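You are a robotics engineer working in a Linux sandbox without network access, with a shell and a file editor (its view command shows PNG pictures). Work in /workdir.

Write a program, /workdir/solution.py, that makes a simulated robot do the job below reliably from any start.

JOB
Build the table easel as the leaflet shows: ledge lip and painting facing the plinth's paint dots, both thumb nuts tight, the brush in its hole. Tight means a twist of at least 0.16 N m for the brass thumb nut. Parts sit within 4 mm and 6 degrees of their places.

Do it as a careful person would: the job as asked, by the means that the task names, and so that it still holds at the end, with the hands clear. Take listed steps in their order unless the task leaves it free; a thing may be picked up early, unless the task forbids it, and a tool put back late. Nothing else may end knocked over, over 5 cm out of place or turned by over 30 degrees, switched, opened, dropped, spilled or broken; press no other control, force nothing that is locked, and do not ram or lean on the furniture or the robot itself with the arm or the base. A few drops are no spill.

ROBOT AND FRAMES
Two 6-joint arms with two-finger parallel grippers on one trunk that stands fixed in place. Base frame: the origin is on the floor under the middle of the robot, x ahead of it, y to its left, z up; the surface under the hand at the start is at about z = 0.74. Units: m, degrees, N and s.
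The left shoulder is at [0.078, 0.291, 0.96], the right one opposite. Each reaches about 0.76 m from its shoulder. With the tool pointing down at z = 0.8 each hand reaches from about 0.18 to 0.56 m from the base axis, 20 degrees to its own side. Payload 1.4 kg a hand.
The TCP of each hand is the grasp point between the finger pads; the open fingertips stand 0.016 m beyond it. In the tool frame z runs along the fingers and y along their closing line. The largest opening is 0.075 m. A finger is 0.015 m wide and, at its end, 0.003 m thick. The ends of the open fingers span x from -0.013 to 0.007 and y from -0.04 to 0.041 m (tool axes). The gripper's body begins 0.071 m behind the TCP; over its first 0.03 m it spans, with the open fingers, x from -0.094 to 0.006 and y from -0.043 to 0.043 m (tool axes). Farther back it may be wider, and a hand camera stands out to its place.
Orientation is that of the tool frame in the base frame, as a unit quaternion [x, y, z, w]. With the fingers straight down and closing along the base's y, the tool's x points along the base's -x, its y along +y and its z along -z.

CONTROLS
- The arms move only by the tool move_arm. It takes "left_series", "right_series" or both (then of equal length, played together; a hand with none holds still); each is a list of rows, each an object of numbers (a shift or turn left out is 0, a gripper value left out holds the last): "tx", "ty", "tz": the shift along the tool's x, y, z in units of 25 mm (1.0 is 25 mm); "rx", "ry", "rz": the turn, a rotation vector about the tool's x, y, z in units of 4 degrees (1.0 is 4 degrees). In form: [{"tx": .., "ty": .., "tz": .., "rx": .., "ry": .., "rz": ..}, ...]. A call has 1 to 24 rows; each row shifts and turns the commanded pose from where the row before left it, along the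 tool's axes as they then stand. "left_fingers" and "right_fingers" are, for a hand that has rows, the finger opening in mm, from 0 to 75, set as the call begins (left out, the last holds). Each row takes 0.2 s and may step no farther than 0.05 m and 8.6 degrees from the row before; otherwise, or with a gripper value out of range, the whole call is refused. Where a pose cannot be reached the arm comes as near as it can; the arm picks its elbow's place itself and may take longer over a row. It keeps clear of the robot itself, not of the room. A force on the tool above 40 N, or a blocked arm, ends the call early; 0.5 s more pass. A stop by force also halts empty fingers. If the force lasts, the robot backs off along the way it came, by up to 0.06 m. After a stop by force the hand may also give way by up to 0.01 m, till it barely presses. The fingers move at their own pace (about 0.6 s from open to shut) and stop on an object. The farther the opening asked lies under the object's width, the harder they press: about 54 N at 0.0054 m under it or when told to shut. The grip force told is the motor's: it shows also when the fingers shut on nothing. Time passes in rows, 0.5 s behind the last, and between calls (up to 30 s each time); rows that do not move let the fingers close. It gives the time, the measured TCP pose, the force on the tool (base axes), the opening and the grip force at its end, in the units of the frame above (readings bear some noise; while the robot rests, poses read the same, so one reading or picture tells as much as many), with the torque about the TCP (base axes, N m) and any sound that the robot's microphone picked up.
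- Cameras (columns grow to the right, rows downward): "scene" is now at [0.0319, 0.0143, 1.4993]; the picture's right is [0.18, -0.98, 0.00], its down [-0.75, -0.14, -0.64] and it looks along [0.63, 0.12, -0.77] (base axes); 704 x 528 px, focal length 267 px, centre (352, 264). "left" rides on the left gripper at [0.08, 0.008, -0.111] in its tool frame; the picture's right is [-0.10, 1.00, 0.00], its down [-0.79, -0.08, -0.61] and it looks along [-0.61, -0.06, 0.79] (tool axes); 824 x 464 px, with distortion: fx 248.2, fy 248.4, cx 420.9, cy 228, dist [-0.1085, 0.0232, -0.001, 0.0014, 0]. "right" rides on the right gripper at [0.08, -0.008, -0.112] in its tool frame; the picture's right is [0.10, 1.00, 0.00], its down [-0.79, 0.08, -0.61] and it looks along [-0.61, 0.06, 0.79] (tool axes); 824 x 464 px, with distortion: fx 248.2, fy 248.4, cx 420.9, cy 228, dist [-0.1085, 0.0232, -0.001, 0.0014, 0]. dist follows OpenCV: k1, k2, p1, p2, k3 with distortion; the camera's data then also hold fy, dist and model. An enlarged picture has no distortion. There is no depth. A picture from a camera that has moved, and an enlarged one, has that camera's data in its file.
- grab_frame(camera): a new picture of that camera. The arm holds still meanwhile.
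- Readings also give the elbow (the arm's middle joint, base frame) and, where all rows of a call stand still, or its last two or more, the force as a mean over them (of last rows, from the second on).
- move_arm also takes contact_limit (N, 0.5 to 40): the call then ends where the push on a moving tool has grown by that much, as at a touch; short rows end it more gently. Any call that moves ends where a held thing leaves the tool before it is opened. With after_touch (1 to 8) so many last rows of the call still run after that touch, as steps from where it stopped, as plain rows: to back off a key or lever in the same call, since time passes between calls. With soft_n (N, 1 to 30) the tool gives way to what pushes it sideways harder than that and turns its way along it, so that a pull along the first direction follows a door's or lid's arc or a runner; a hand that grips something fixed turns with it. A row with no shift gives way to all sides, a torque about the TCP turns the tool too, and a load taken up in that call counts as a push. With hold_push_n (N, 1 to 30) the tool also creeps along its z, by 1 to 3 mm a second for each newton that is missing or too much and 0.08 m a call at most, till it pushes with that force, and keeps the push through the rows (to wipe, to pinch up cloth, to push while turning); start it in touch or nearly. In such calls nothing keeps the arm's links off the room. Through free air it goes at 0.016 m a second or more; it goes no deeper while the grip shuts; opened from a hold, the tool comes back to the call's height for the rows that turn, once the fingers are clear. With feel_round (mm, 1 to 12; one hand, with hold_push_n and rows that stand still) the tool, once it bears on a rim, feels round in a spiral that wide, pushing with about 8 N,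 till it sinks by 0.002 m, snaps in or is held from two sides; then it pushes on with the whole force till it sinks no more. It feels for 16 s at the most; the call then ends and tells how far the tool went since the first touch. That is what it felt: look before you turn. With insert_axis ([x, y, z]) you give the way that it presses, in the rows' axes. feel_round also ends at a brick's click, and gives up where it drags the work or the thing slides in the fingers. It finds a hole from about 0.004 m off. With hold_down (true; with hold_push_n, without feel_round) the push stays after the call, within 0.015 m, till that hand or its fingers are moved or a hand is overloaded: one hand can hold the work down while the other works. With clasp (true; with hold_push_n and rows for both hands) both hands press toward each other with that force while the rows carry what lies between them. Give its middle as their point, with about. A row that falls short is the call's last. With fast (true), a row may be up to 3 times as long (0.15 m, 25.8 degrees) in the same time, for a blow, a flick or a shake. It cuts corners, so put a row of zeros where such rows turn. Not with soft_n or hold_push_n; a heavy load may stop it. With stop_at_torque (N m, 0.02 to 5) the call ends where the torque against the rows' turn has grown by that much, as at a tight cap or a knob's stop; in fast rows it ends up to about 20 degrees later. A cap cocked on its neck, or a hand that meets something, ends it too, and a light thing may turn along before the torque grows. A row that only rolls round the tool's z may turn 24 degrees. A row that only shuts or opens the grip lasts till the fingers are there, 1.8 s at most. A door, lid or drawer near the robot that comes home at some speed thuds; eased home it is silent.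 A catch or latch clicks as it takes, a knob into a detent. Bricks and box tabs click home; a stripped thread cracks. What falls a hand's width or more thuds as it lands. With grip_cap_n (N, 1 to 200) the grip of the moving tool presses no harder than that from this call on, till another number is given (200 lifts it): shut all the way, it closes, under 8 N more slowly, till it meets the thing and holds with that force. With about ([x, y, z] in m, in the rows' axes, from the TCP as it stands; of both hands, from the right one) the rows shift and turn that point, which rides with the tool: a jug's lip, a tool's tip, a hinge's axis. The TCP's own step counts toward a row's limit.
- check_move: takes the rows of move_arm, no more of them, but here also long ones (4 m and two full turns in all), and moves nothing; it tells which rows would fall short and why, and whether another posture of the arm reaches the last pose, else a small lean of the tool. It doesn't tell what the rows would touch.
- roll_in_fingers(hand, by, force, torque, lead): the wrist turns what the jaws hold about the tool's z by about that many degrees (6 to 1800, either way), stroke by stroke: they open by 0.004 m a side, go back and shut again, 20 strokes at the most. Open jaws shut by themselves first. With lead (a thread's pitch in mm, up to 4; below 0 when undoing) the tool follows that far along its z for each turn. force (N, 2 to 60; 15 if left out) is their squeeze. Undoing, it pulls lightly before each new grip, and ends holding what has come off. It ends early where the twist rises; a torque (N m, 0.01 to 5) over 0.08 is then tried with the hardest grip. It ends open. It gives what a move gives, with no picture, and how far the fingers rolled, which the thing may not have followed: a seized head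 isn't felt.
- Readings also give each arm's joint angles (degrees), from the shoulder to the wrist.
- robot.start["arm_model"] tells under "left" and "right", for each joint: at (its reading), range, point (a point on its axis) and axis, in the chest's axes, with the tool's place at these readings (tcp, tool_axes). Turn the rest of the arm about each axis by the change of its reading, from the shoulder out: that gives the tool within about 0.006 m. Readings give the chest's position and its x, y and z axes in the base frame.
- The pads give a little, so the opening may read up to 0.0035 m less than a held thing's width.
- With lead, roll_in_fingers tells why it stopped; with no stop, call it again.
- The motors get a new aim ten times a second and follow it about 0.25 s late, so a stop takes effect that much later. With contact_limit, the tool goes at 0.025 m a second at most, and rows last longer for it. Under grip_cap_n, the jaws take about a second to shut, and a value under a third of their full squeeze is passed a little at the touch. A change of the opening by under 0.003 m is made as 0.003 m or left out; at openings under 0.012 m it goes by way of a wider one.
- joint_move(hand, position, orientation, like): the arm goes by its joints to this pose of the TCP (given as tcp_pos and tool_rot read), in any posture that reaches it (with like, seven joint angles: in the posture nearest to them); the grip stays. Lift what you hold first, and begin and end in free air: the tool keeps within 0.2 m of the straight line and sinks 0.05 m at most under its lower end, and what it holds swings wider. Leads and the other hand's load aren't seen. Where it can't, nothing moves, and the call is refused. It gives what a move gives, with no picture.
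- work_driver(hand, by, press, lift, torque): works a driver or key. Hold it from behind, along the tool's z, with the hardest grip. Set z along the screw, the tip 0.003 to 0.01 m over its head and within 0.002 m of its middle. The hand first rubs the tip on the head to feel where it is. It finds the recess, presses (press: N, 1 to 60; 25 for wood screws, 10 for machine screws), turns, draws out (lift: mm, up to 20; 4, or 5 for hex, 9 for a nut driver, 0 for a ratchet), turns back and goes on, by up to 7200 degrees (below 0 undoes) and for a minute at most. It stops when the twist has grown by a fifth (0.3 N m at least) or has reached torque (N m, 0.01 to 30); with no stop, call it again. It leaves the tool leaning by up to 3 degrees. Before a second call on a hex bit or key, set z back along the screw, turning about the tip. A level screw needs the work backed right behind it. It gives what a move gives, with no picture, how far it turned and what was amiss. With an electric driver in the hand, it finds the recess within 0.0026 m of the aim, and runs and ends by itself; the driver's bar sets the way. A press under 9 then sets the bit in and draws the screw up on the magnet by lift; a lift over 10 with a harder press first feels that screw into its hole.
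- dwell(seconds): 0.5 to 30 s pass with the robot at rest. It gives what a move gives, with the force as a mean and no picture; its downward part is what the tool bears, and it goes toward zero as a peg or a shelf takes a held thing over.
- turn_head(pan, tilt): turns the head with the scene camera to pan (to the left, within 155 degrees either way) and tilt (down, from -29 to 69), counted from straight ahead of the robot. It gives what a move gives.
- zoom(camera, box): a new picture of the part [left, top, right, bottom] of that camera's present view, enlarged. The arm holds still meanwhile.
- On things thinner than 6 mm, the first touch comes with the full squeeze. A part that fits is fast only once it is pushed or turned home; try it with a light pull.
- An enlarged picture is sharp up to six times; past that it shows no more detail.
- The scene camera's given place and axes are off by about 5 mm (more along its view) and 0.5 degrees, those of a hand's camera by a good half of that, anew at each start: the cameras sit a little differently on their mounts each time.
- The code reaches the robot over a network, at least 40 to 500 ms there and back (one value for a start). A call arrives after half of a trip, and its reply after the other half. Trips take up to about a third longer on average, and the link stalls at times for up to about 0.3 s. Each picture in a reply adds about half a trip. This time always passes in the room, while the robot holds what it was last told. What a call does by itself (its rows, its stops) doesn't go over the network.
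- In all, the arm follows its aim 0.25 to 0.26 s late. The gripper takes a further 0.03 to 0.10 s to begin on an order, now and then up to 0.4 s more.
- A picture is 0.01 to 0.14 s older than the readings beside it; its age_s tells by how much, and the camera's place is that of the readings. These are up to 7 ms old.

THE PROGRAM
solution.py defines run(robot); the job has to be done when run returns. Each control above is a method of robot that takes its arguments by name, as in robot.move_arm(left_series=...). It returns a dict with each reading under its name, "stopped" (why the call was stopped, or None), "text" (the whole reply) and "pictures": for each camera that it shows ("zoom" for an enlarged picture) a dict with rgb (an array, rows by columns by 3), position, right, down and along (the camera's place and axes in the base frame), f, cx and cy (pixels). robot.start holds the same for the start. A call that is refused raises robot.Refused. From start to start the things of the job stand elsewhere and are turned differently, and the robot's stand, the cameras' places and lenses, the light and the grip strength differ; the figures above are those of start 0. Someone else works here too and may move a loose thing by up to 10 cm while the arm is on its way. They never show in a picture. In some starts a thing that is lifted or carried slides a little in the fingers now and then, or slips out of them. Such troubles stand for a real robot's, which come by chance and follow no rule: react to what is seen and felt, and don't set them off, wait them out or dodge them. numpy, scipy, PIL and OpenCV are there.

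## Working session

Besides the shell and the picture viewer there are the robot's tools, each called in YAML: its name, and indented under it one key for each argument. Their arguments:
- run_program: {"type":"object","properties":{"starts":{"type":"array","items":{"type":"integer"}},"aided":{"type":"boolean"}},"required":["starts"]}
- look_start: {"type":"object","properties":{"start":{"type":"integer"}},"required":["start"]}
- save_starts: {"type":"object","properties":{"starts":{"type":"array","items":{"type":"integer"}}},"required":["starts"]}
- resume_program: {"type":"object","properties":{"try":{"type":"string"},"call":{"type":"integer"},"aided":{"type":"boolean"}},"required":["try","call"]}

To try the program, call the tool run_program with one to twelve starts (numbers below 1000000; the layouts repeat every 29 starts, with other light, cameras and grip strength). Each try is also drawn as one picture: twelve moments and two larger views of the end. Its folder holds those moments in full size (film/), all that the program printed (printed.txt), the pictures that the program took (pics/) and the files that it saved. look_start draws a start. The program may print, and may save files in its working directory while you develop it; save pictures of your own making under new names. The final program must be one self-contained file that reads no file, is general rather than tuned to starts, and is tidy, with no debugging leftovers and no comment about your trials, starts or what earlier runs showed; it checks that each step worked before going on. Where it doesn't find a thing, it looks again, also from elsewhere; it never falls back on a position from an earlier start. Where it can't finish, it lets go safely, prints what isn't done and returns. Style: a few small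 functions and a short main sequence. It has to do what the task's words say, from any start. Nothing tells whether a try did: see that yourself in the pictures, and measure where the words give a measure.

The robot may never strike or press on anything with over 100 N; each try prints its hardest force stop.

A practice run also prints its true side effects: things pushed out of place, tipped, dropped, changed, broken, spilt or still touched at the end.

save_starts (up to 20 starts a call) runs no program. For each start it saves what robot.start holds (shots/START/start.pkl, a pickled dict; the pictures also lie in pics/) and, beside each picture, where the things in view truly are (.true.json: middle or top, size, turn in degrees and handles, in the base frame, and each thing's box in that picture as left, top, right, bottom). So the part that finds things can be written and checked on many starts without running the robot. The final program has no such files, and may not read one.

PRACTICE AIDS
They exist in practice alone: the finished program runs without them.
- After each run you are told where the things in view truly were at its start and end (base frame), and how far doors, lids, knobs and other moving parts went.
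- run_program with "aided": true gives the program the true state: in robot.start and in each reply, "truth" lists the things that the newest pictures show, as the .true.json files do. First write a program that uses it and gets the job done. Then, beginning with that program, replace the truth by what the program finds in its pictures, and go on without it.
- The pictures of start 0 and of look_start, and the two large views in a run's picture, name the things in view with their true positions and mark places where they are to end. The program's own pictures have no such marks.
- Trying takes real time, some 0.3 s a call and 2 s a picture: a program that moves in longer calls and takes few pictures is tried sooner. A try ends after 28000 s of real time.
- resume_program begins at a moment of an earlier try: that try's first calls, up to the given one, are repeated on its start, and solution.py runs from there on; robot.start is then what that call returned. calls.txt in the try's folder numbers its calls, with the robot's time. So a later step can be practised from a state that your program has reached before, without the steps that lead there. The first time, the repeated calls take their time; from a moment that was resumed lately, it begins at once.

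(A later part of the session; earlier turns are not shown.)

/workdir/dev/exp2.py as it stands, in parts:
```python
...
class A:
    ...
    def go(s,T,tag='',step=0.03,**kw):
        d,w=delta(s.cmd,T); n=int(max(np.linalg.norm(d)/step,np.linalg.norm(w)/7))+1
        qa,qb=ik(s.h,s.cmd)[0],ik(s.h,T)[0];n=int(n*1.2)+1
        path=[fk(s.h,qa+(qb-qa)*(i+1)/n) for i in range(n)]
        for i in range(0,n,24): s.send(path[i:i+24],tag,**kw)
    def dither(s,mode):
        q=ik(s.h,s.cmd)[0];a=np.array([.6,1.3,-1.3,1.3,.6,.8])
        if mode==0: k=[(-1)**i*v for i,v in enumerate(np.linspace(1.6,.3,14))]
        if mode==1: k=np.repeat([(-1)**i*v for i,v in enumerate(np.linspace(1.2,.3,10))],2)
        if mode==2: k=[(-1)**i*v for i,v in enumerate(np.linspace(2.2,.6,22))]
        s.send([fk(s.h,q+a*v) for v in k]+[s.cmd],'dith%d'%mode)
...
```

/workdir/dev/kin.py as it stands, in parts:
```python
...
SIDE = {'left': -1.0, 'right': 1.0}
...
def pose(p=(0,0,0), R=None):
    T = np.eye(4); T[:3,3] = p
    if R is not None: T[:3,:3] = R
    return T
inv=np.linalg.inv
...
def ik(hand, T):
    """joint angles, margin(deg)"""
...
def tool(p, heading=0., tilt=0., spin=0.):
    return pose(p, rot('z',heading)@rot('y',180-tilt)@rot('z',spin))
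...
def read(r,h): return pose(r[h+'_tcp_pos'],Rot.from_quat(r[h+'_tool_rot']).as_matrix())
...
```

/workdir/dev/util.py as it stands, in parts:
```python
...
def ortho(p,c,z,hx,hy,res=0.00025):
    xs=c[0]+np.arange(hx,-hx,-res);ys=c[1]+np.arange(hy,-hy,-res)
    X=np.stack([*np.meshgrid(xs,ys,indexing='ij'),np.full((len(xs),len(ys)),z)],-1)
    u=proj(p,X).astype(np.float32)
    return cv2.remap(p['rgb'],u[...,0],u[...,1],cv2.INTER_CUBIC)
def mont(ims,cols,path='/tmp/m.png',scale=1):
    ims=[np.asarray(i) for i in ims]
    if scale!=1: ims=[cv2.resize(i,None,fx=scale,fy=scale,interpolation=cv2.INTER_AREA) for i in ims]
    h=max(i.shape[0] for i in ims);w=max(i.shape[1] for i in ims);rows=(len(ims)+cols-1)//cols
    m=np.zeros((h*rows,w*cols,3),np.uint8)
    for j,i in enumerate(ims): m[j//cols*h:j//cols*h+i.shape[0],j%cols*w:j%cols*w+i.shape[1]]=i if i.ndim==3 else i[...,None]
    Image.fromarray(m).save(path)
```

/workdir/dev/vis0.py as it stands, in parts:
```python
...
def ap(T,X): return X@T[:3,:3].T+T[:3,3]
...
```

```bash
cd /workdir/dev; sed -n '1,/^def run/p' exp2.py | head -n -1 > armx.py; cat > exp3.py <<'E'
def proj(p,X):
    R=np.array([p['right'],p['down'],p['along']]); c=(np.array(X)-np.array(p['position']))@R.T
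    x,y=c[0]/c[2],c[1]/c[2];g=1
    if 'dist' in p: r=x*x+y*y;g=1+p['dist'][0]*r+p['dist'][1]*r*r
    return np.array([p['f']*x*g+p['cx'],p['f']*y*g+p['cy']])
def run(robot):
    arms={h:A(robot,h) for h in SIDE};L,R=arms['left'],arms['right'];log={}
    L.go(tool([0.25,0.42,1.02],15,20))
    def zoom(cam,X,half,name,p=None):
        p=p or robot.grab_frame(camera=cam)['pictures'][cam];u=proj(p,X);H,W=p['rgb'].shape[:2];hy=half*H/W
        u=np.clip(u,[half,hy],[W-half,H-hy])
        r=robot.zoom(camera=cam,box=[int(u[0]-half),int(u[1]-hy),int(u[0]+half),int(u[1]+hy)]);log[name]=(p,r['pictures']['zoom'],R.r,L.r)
    S=robot.start['pictures']['scene']
    for i,(sp,ti,f) in enumerate(((0,80,75),(-60,85,75),(-60,85,0),(60,85,75))):
        T=tool([0.36,0.15,1.05],80,ti,sp);print(ik('right',T));R.go(T,fingers=f);R.dither(0)
        zoom('scene',(T@[0,0,-.1,1])[:3],95,'grip%d'%i,S)
    R.go(tool([0.36,-0.05,.95],40,20),fingers=75)
    R.go(tool([0.34,0.03,.80],45,48));zoom('right',[.337,.046,.75],130,'nut')
    R.go(tool([0.36,-0.05,.95],40,20))
    R.go(tool([0.40,-0.09,.83],20,25));zoom('right',[.37,-.085,.765],130,'foot')
    R.go(tool([0.40,-0.27,.83],0,25));zoom('right',[.37,-.27,.765],130,'stud')
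    R.go(tool([0.50,-0.27,.84],0,30));zoom('right',[.566,-.239,.81],230,'brush')
    R.go(tool([0.48,-0.2,.83],0,15));zoom('right',[.48,-.169,.765],100,'spacer')
    R.go(tool([0.3,-0.3,1.0],0,20))
    L.go(tool([0.50,0.43,.90],0,25));zoom('left',[.579,.435,.78],200,'canvas')
    L.go(tool([0.38,0.33,.82],40,30));zoom('left',[.36,.36,.765],200,'ledge')
    L.go(tool([0.25,0.42,1.02],15,20))
    pickle.dump(log,open('log.pkl','wb'))
E
cat kin.py armx.py exp3.py > ../solution.py
```

```text
(no output)
```

run_program:
  starts: [0]

```text
start 0: the program ran to its end; ended at 64 s after 39 calls; force stops 0; side effects: none; picture: runs/006_start0/film.png
truly, at the start (base frame, m): easel upright middle [0.368, -0.175, 0.764], turned -134.0 degrees; square spacer middle [0.298, 0.166, 0.752], turned 79.0 degrees; easel upright middle [0.428, -0.177, 0.764], turned -134.0 degrees; square spacer middle [0.48, -0.169, 0.76], turned -75.0 degrees; easel ledge middle [0.352, 0.435, 0.766], turned -90.0 degrees; painted canvas middle [0.579, 0.435, 0.798], turned -90.0 degrees; grooved clamp bar middle [0.433, 0.435, 0.764], turned -90.0 degrees; top rail middle [0.503, 0.435, 0.761], turned -90.0 degrees; chubby brush middle [0.566, -0.239, 0.815], turned -92.0 degrees; brass thumb nut middle [0.337, 0.046, 0.747], turned -134.0 degrees; brass thumb nut middle [0.602, -0.174, 0.755], turned -7.0 degrees; easel plinth middle [0.475, 0.145, 0.753], turned -90.0 degrees; upright board middle [0.448, -0.175, 0.755], turned -92.0 degrees; ledge board middle [0.448, 0.435, 0.751], turned -90.0 degrees
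truly, at the end (base frame, m): easel upright middle [0.368, -0.175, 0.764], turned -134.0 degrees; square spacer middle [0.298, 0.166, 0.752], turned 79.0 degrees; easel upright middle [0.428, -0.177, 0.764], turned -134.0 degrees; square spacer middle [0.48, -0.169, 0.76], turned -75.0 degrees; easel ledge middle [0.352, 0.435, 0.766], turned -90.0 degrees; painted canvas middle [0.579, 0.435, 0.798], turned -90.0 degrees; grooved clamp bar middle [0.433, 0.435, 0.764], turned -90.0 degrees; top rail middle [0.503, 0.435, 0.761], turned -90.0 degrees; chubby brush middle [0.566, -0.239, 0.815], turned -92.0 degrees; brass thumb nut middle [0.337, 0.046, 0.747], turned -134.0 degrees; brass thumb nut middle [0.602, -0.174, 0.755], turned -7.0 degrees; upright board middle [0.448, -0.175, 0.755], turned -92.0 degrees; ledge board middle [0.448, 0.435, 0.751], turned -90.0 degrees; easel plinth middle [0.475, 0.145, 0.753], turned -90.0 degrees
(array([ 47.34,  15.4 , 106.17, -19.74,  57.9 ,  -6.35]), np.float64(55.89816102635981))
dith0 13.1 err [ 1.1 -0.1 -0.7] dq [-0.08  0.15 -0.09  0.01  0.02 -0.18] F [0.1, 0.5, -0.4]  
(array([ 51.6 ,  13.75, 119.12, -37.19,  61.72, -62.7 ]), np.float64(50.81308650007507))
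dith0 19.8 err [ 0.7 -1.1 -1.8] dq [-0.25  0.04  0.07  0.23 -0.38  0.01] F [-1.0, -0.2, -1.0]  
(array([ 51.6 ,  13.75, 119.12, -37.19,  61.72, -62.7 ]), np.float64(50.81308650007507))
dith0 25.1 err [ 0.8 -0.9 -1.3] dq [-0.23  0.06  0.05  0.12 -0.33 -0.1 ] F [-0.4, -0.7, -0.8]  
(array([ 42.38,  21.82, 107.93, -33.45,  52.55,  56.16]), np.float64(50.547570150992684))
dith0 33.9 err [ 0.3  0.4 -2.4] dq [ 0.05  0.2  -0.02  0.17  0.14 -0.23] F [-1.4, -2.5, 0.0]
```

```bash
cd /workdir/dev; cat > t.py <<'E'
from vis0 import *
log=pickle.load(open(sorted(glob.glob('../runs/*/log.pkl'))[-1],'rb'))
mont([log[k][1]['rgb'] for k in ('nut','foot','stud','brush','spacer','canvas','ledge')],2,'/tmp/m0.png',scale=.9)
ims=[]
for i,pl in enumerate('yxxx'):
    _,p,r,_=log['grip%d'%i];T=read(r,'right')
    T=pose(T[:3,3]+[-.005+.004,.005+.011,.007],Rot.from_rotvec(np.radians([1.75,-3.5,2.3])).as_matrix()@T[:3,:3])
    a=np.arange(-.14,.14,.0005);z=np.arange(-.27,.04,.0005);Ag,Z=np.meshgrid(a,z,indexing='ij')
    X=np.stack([0*Ag-.03,Ag,Z] if pl=='y' else [Ag,0*Ag,Z],-1);u=proj(p,ap(T,X)).astype(np.float32)
    im=(255*(cv2.remap(p['rgb'],u[...,0],u[...,1],cv2.INTER_CUBIC)/255)**.55).astype(np.uint8)
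    for v in range(0,560,40): im[v,::4]=(255,0,0) if v==280 else (0,255,255)
    for v in range(20,620,40): im[::4,v]=(255,0,0) if v==540 else (0,255,255)
    ims.append(im); print(inv(T)@np.r_[p['position'],1])
mont(ims,2,'/tmp/m1.png')
E
python3 t.py
```

```text
[-0.43  0.28 -0.26  1.  ]
[-0.47 -0.25 -0.22  1.  ]
[-0.47 -0.25 -0.22  1.  ]
[ 0.02  0.53 -0.22  1.  ]
```

View /tmp/m0.png

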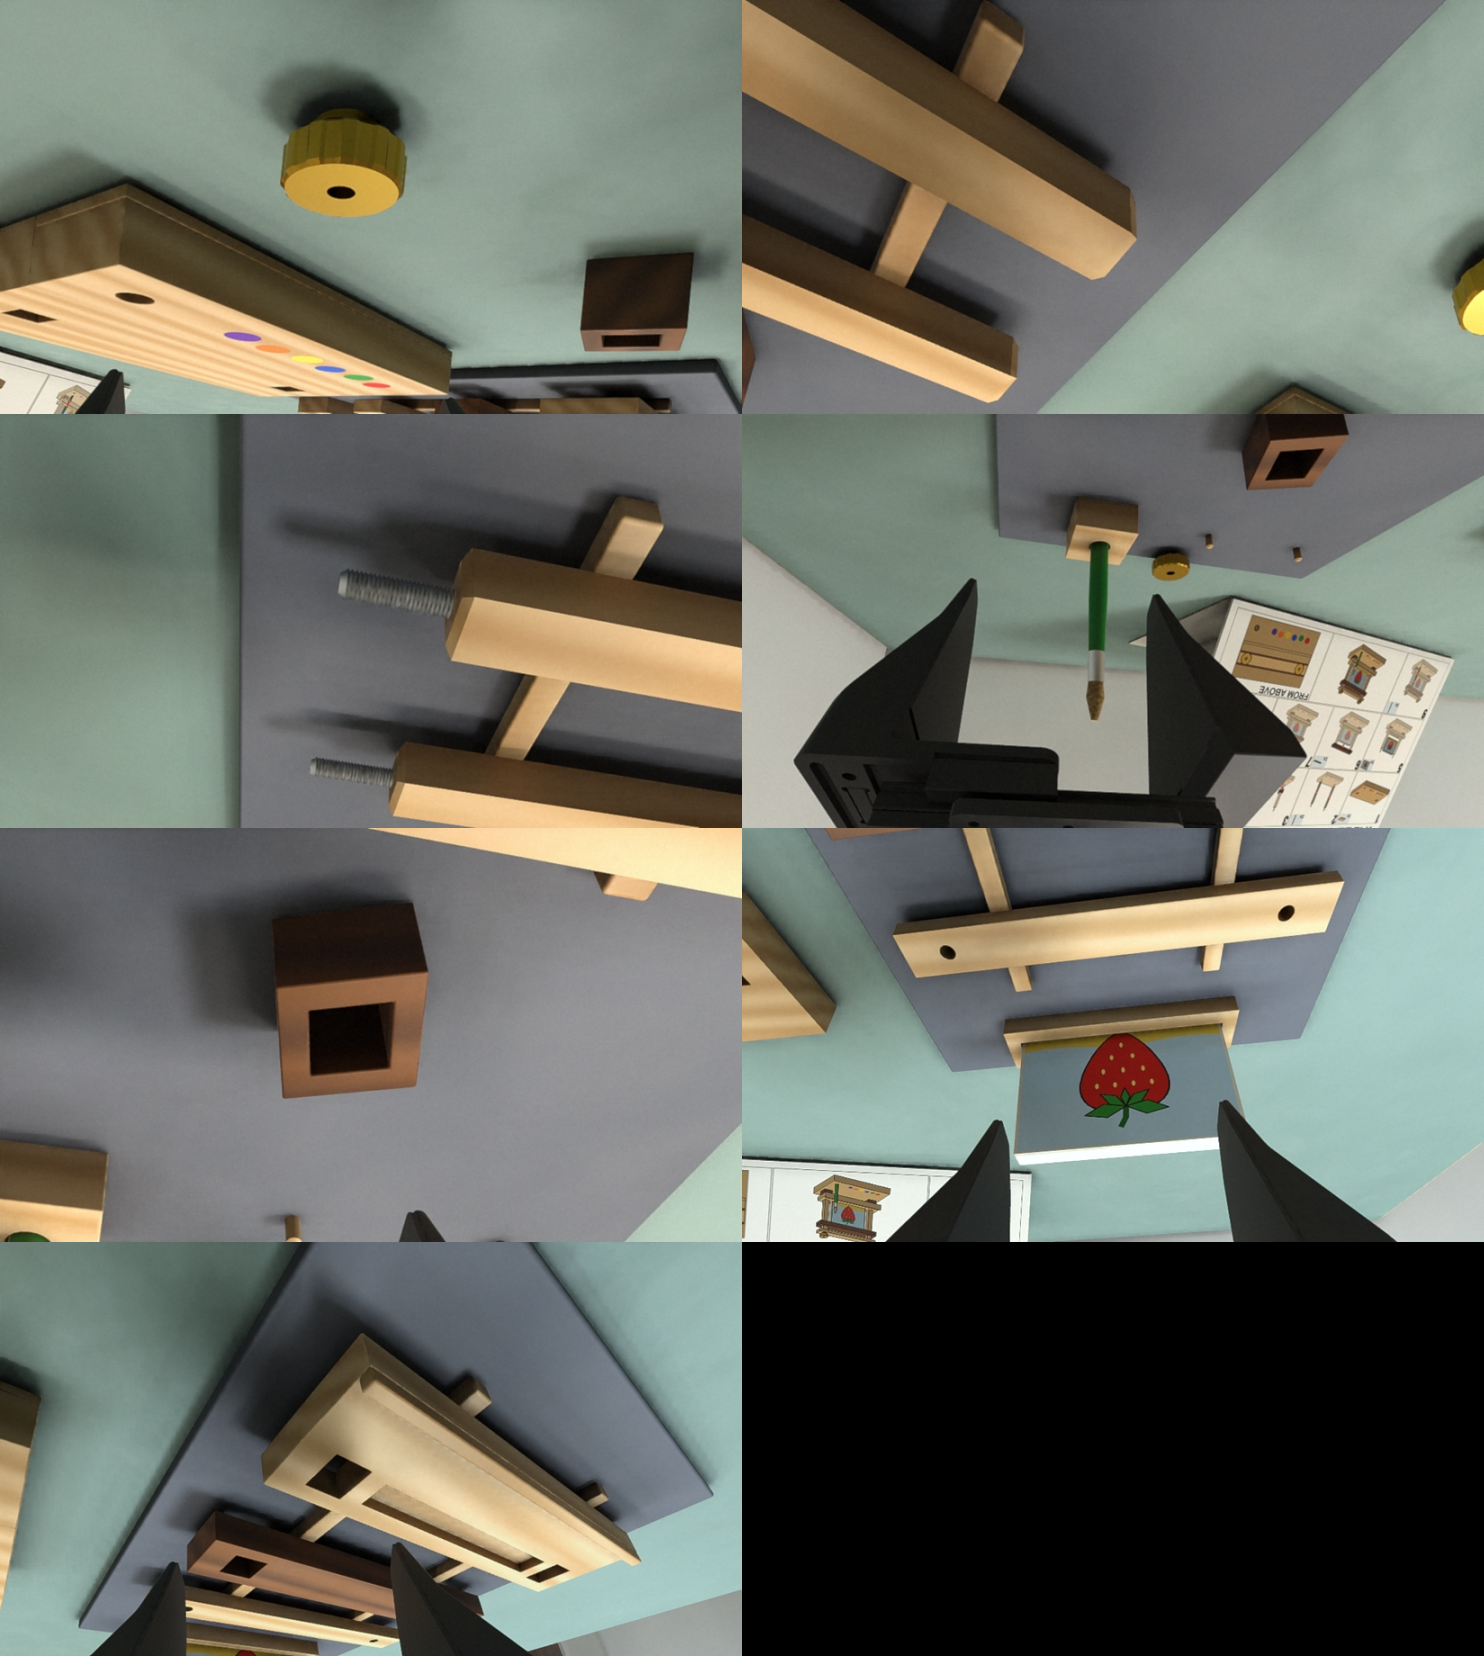

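View /tmp/m1.png

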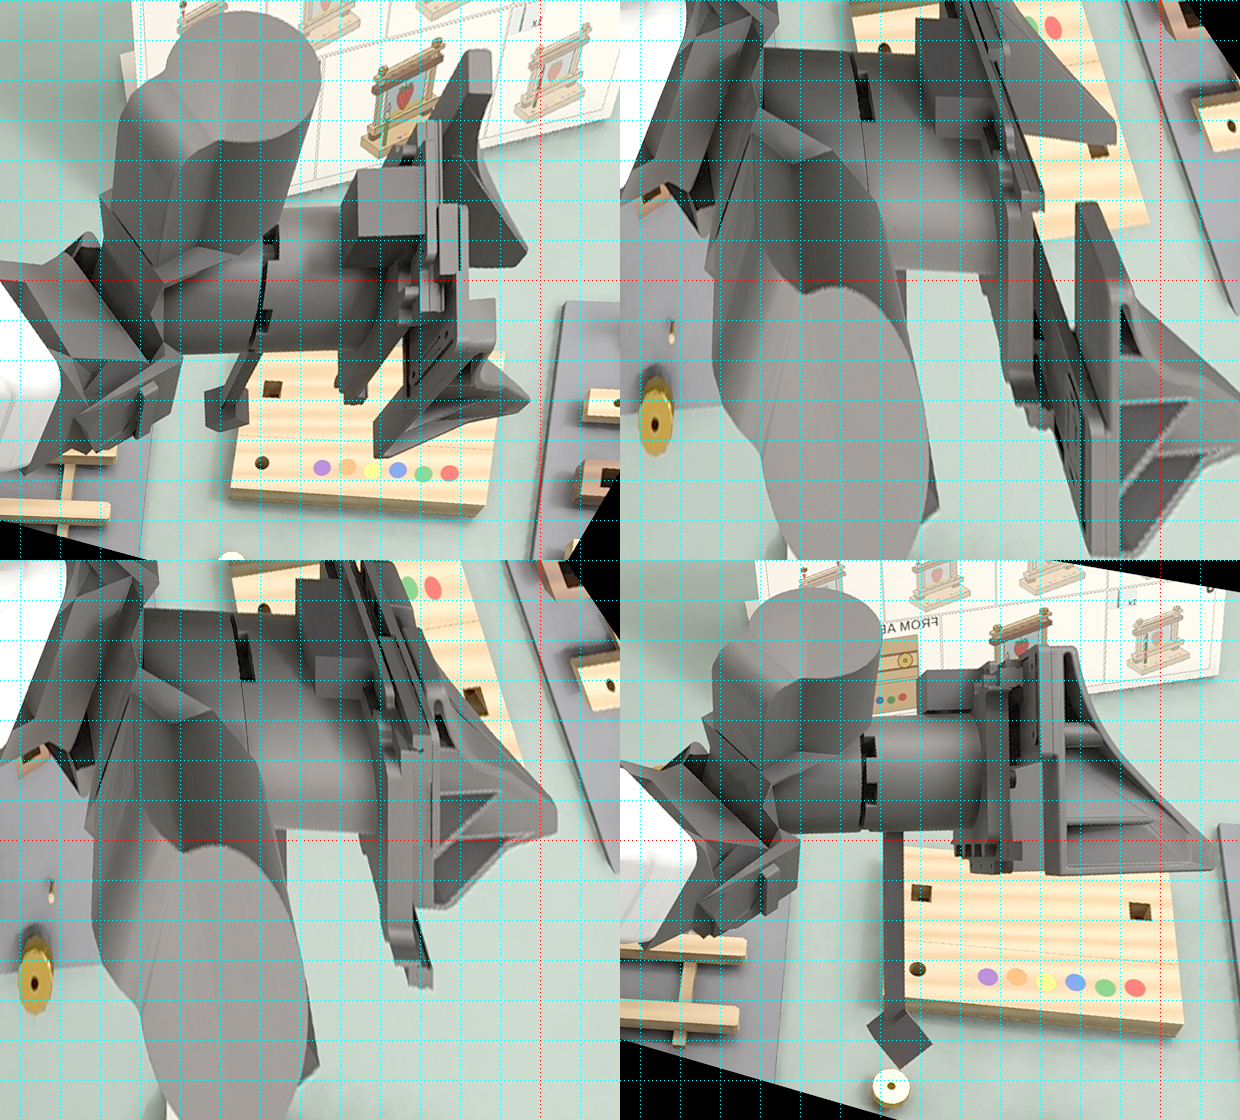

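```bash
cd /workdir/dev; cat > t.py <<'E'
from vis0 import *
ims=[]
for s,pl in ((0,(.475,.145)),(11,(.375,.195)),(2,(.425,.095)),(5,(.475,-.005)),(7,(.525,.095)),(17,(.375,-.005))):
    p=pickle.load(open(f'../shots/{s}/start.pkl','rb'))['pictures']['scene']
    im=ortho(p,(pl[0]+.15,pl[1]),.74,.45,.8,.0025).copy()
    im[::40,::3]=(255,0,0);im[::3,::40]=(255,0,0);ims.append(im)
mont(ims,2,'/tmp/m0.png')
CAM,_=pickle.load(open('cal.pkl','rb'))
from scipy.spatial import ConvexHull
ims=[]
for h in ('left','right'):
    A=np.mean([pickle.load(open(f'../shots/{s}/start.pkl','rb'))['pictures'][h]['rgb'] for s in range(20)],0)
    p=pickle.load(open(f'../shots/0/start.pkl','rb'))['pictures'][h];C=CAM[h]
    p.update(position=C[:3,3],right=C[:3,0],down=C[:3,1],along=C[:3,2])
    im=cv2.resize((255*(A/255)**.6).astype(np.uint8),None,fx=2,fy=2,interpolation=cv2.INTER_CUBIC)
    for sg in (1,-1):
        pts=np.array([[x,sg*(.0375+y),z] for z,xs,ys in ((.016,(-.002,.006),(0,.002)),(0,(-.016,.007),(0,.007)),(-.058,(-.088,.007),(0,.034))) for x in xs for y in ys])
        u=proj(p,pts)*2+.5
        for q in u: cv2.circle(im,tuple(q.round().astype(int)),3,(255,0,255))
    pts=np.array([[x,y,z] for x in (-.094,.006) for y in (-.043,.043) for z in (-.071,-.101)])
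    for q in proj(p,pts)*2+.5: cv2.circle(im,tuple(q.round().astype(int)),3,(255,255,0))
    ims.append(im[340:,440:1220])
mont(ims,2,'/tmp/m1.png')
E
python3 t.py
```

```text
(no output)
```

View /tmp/m0.png

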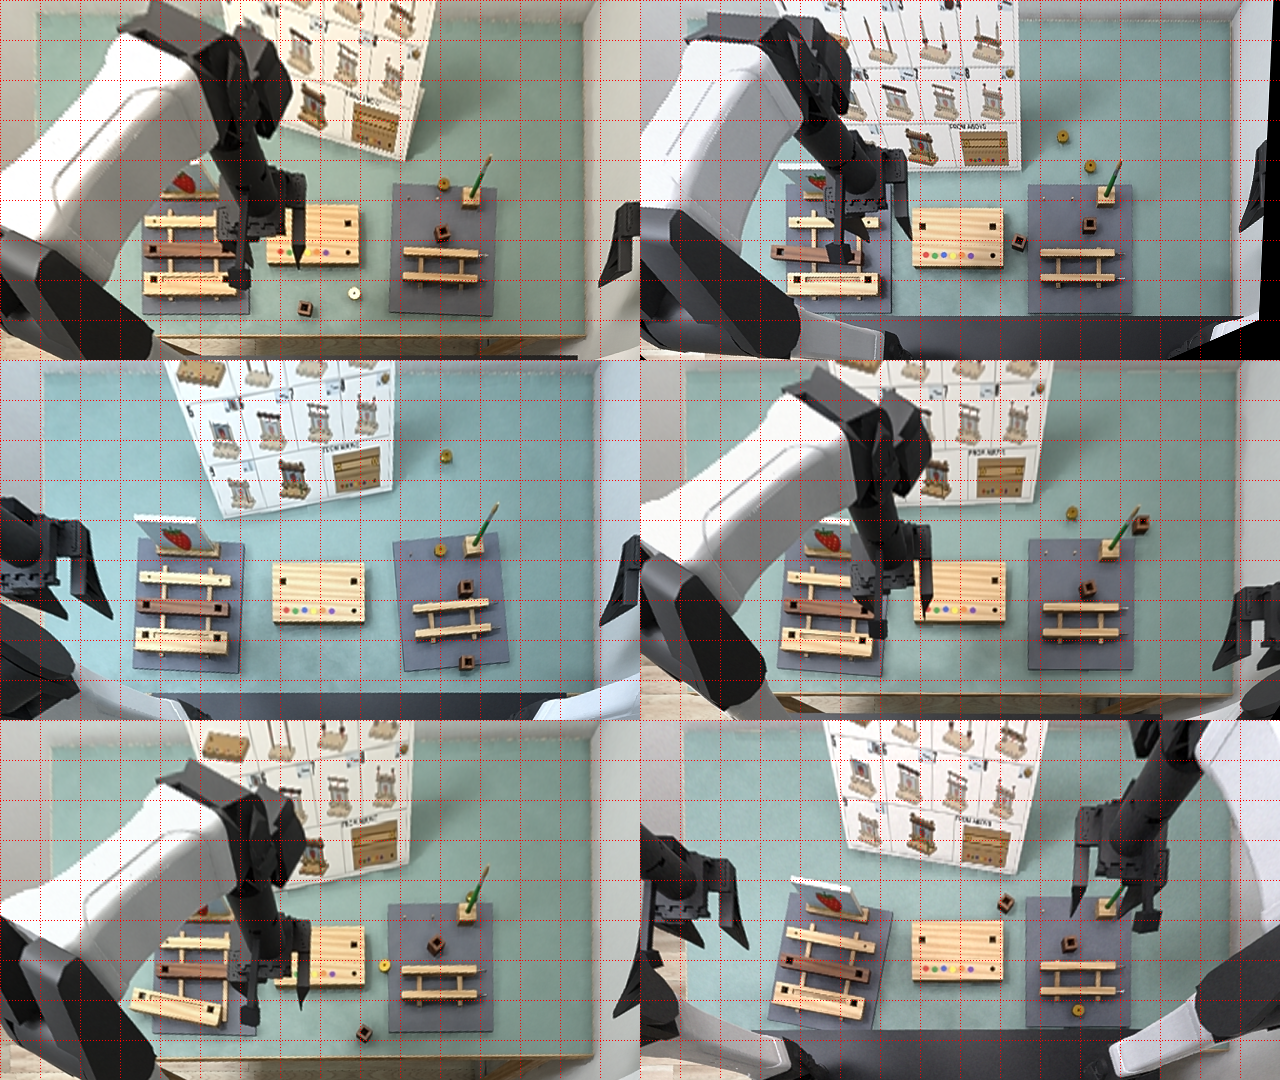

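View /tmp/m1.png

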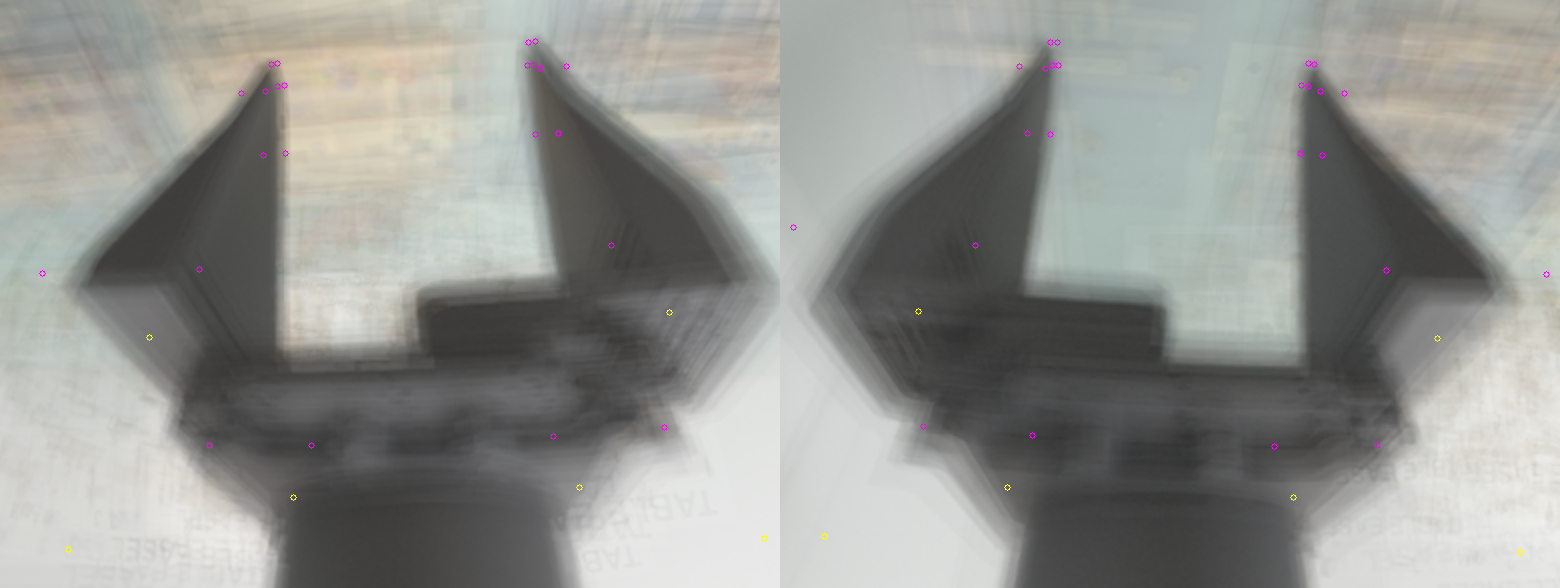

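```bash
cd /workdir
cd dev; cat > exp4.py <<'E'
def proj(p,X):
    R=np.array([p['right'],p['down'],p['along']]); c=(np.array(X)-np.array(p['position']))@R.T
    return c[...,:2]/c[...,2:]*p['f']+[p['cx'],p['cy']]
def run(robot):
    arms={h:A(robot,h) for h in SIDE};L,R=arms['left'],arms['right'];log={'truth':robot.start['truth']}
    park={'left':tool([0.28,0.48,1.12],35,65),'right':tool([0.30,-0.36,1.12],-10,65)}
    for h in SIDE: arms[h].go(park[h])
    r=robot.grab_frame(camera='scene');S=log['scene']=r['pictures']['scene'];log['truth2']=r['truth']
    def zoom(x0,x1,y0,y1):
        u=proj(S,[[x,y,.75] for x in (x0,x1) for y in (y0,y1)]);b=np.r_[u.min(0),u.max(0)]
        return robot.zoom(camera='scene',box=[int(v) for v in np.clip(b,0,[704,528,704,528])])['pictures']['zoom']
    log['tiles']=[zoom(x0,x0+.36,y0,y0+.44) for x0 in (.15,.48) for y0 in (-.6,-.17,.26)]
    pl=np.array([t for t in robot.start['truth']+r['truth']+[{'name':'plinth','centre':[.425,.095,.753]}] if 'plinth' in t['name']][0]['centre']);log['pl']=pl
    log['plinth']=zoom(pl[0]-.09,pl[0]+.09,pl[1]-.13,pl[1]+.13)
    rng=np.random.default_rng(1)
    for h in SIDE:
        a=arms[h];log[h]=[]
        while len(log[h])<3:
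            T=tool([pl[0]+rng.uniform(-.2,.03),pl[1]+rng.uniform(-.2,.2),rng.uniform(.9,1.0)],rng.uniform(-90,90),rng.uniform(-10,40),rng.uniform(-30,30))
            if ik(h,T)[1]<6: continue
            C=T@pose([.08,0,-.1115],np.array([[0,1,0],[-.791,0,-.612],[-.612,0,.791]]).T)
            c=(inv(C)@np.r_[pl,1])[:3]
            if not(c[2]>.1 and abs(c[0]/c[2])<.6 and -.55<c[1]/c[2]<-.3 and C[2,3]>.95 and C[0,3]>.2): continue
            a.go(T);log[h].append((robot.grab_frame(camera=h)['pictures'][h],{k:v for k,v in a.r.items() if k!='truth'}))
        a.go(park[h])
    pickle.dump(log,open('log.pkl','wb'))
E
cat kin.py armx.py exp4.py > ../solution.py
```

```text
(no output)
```

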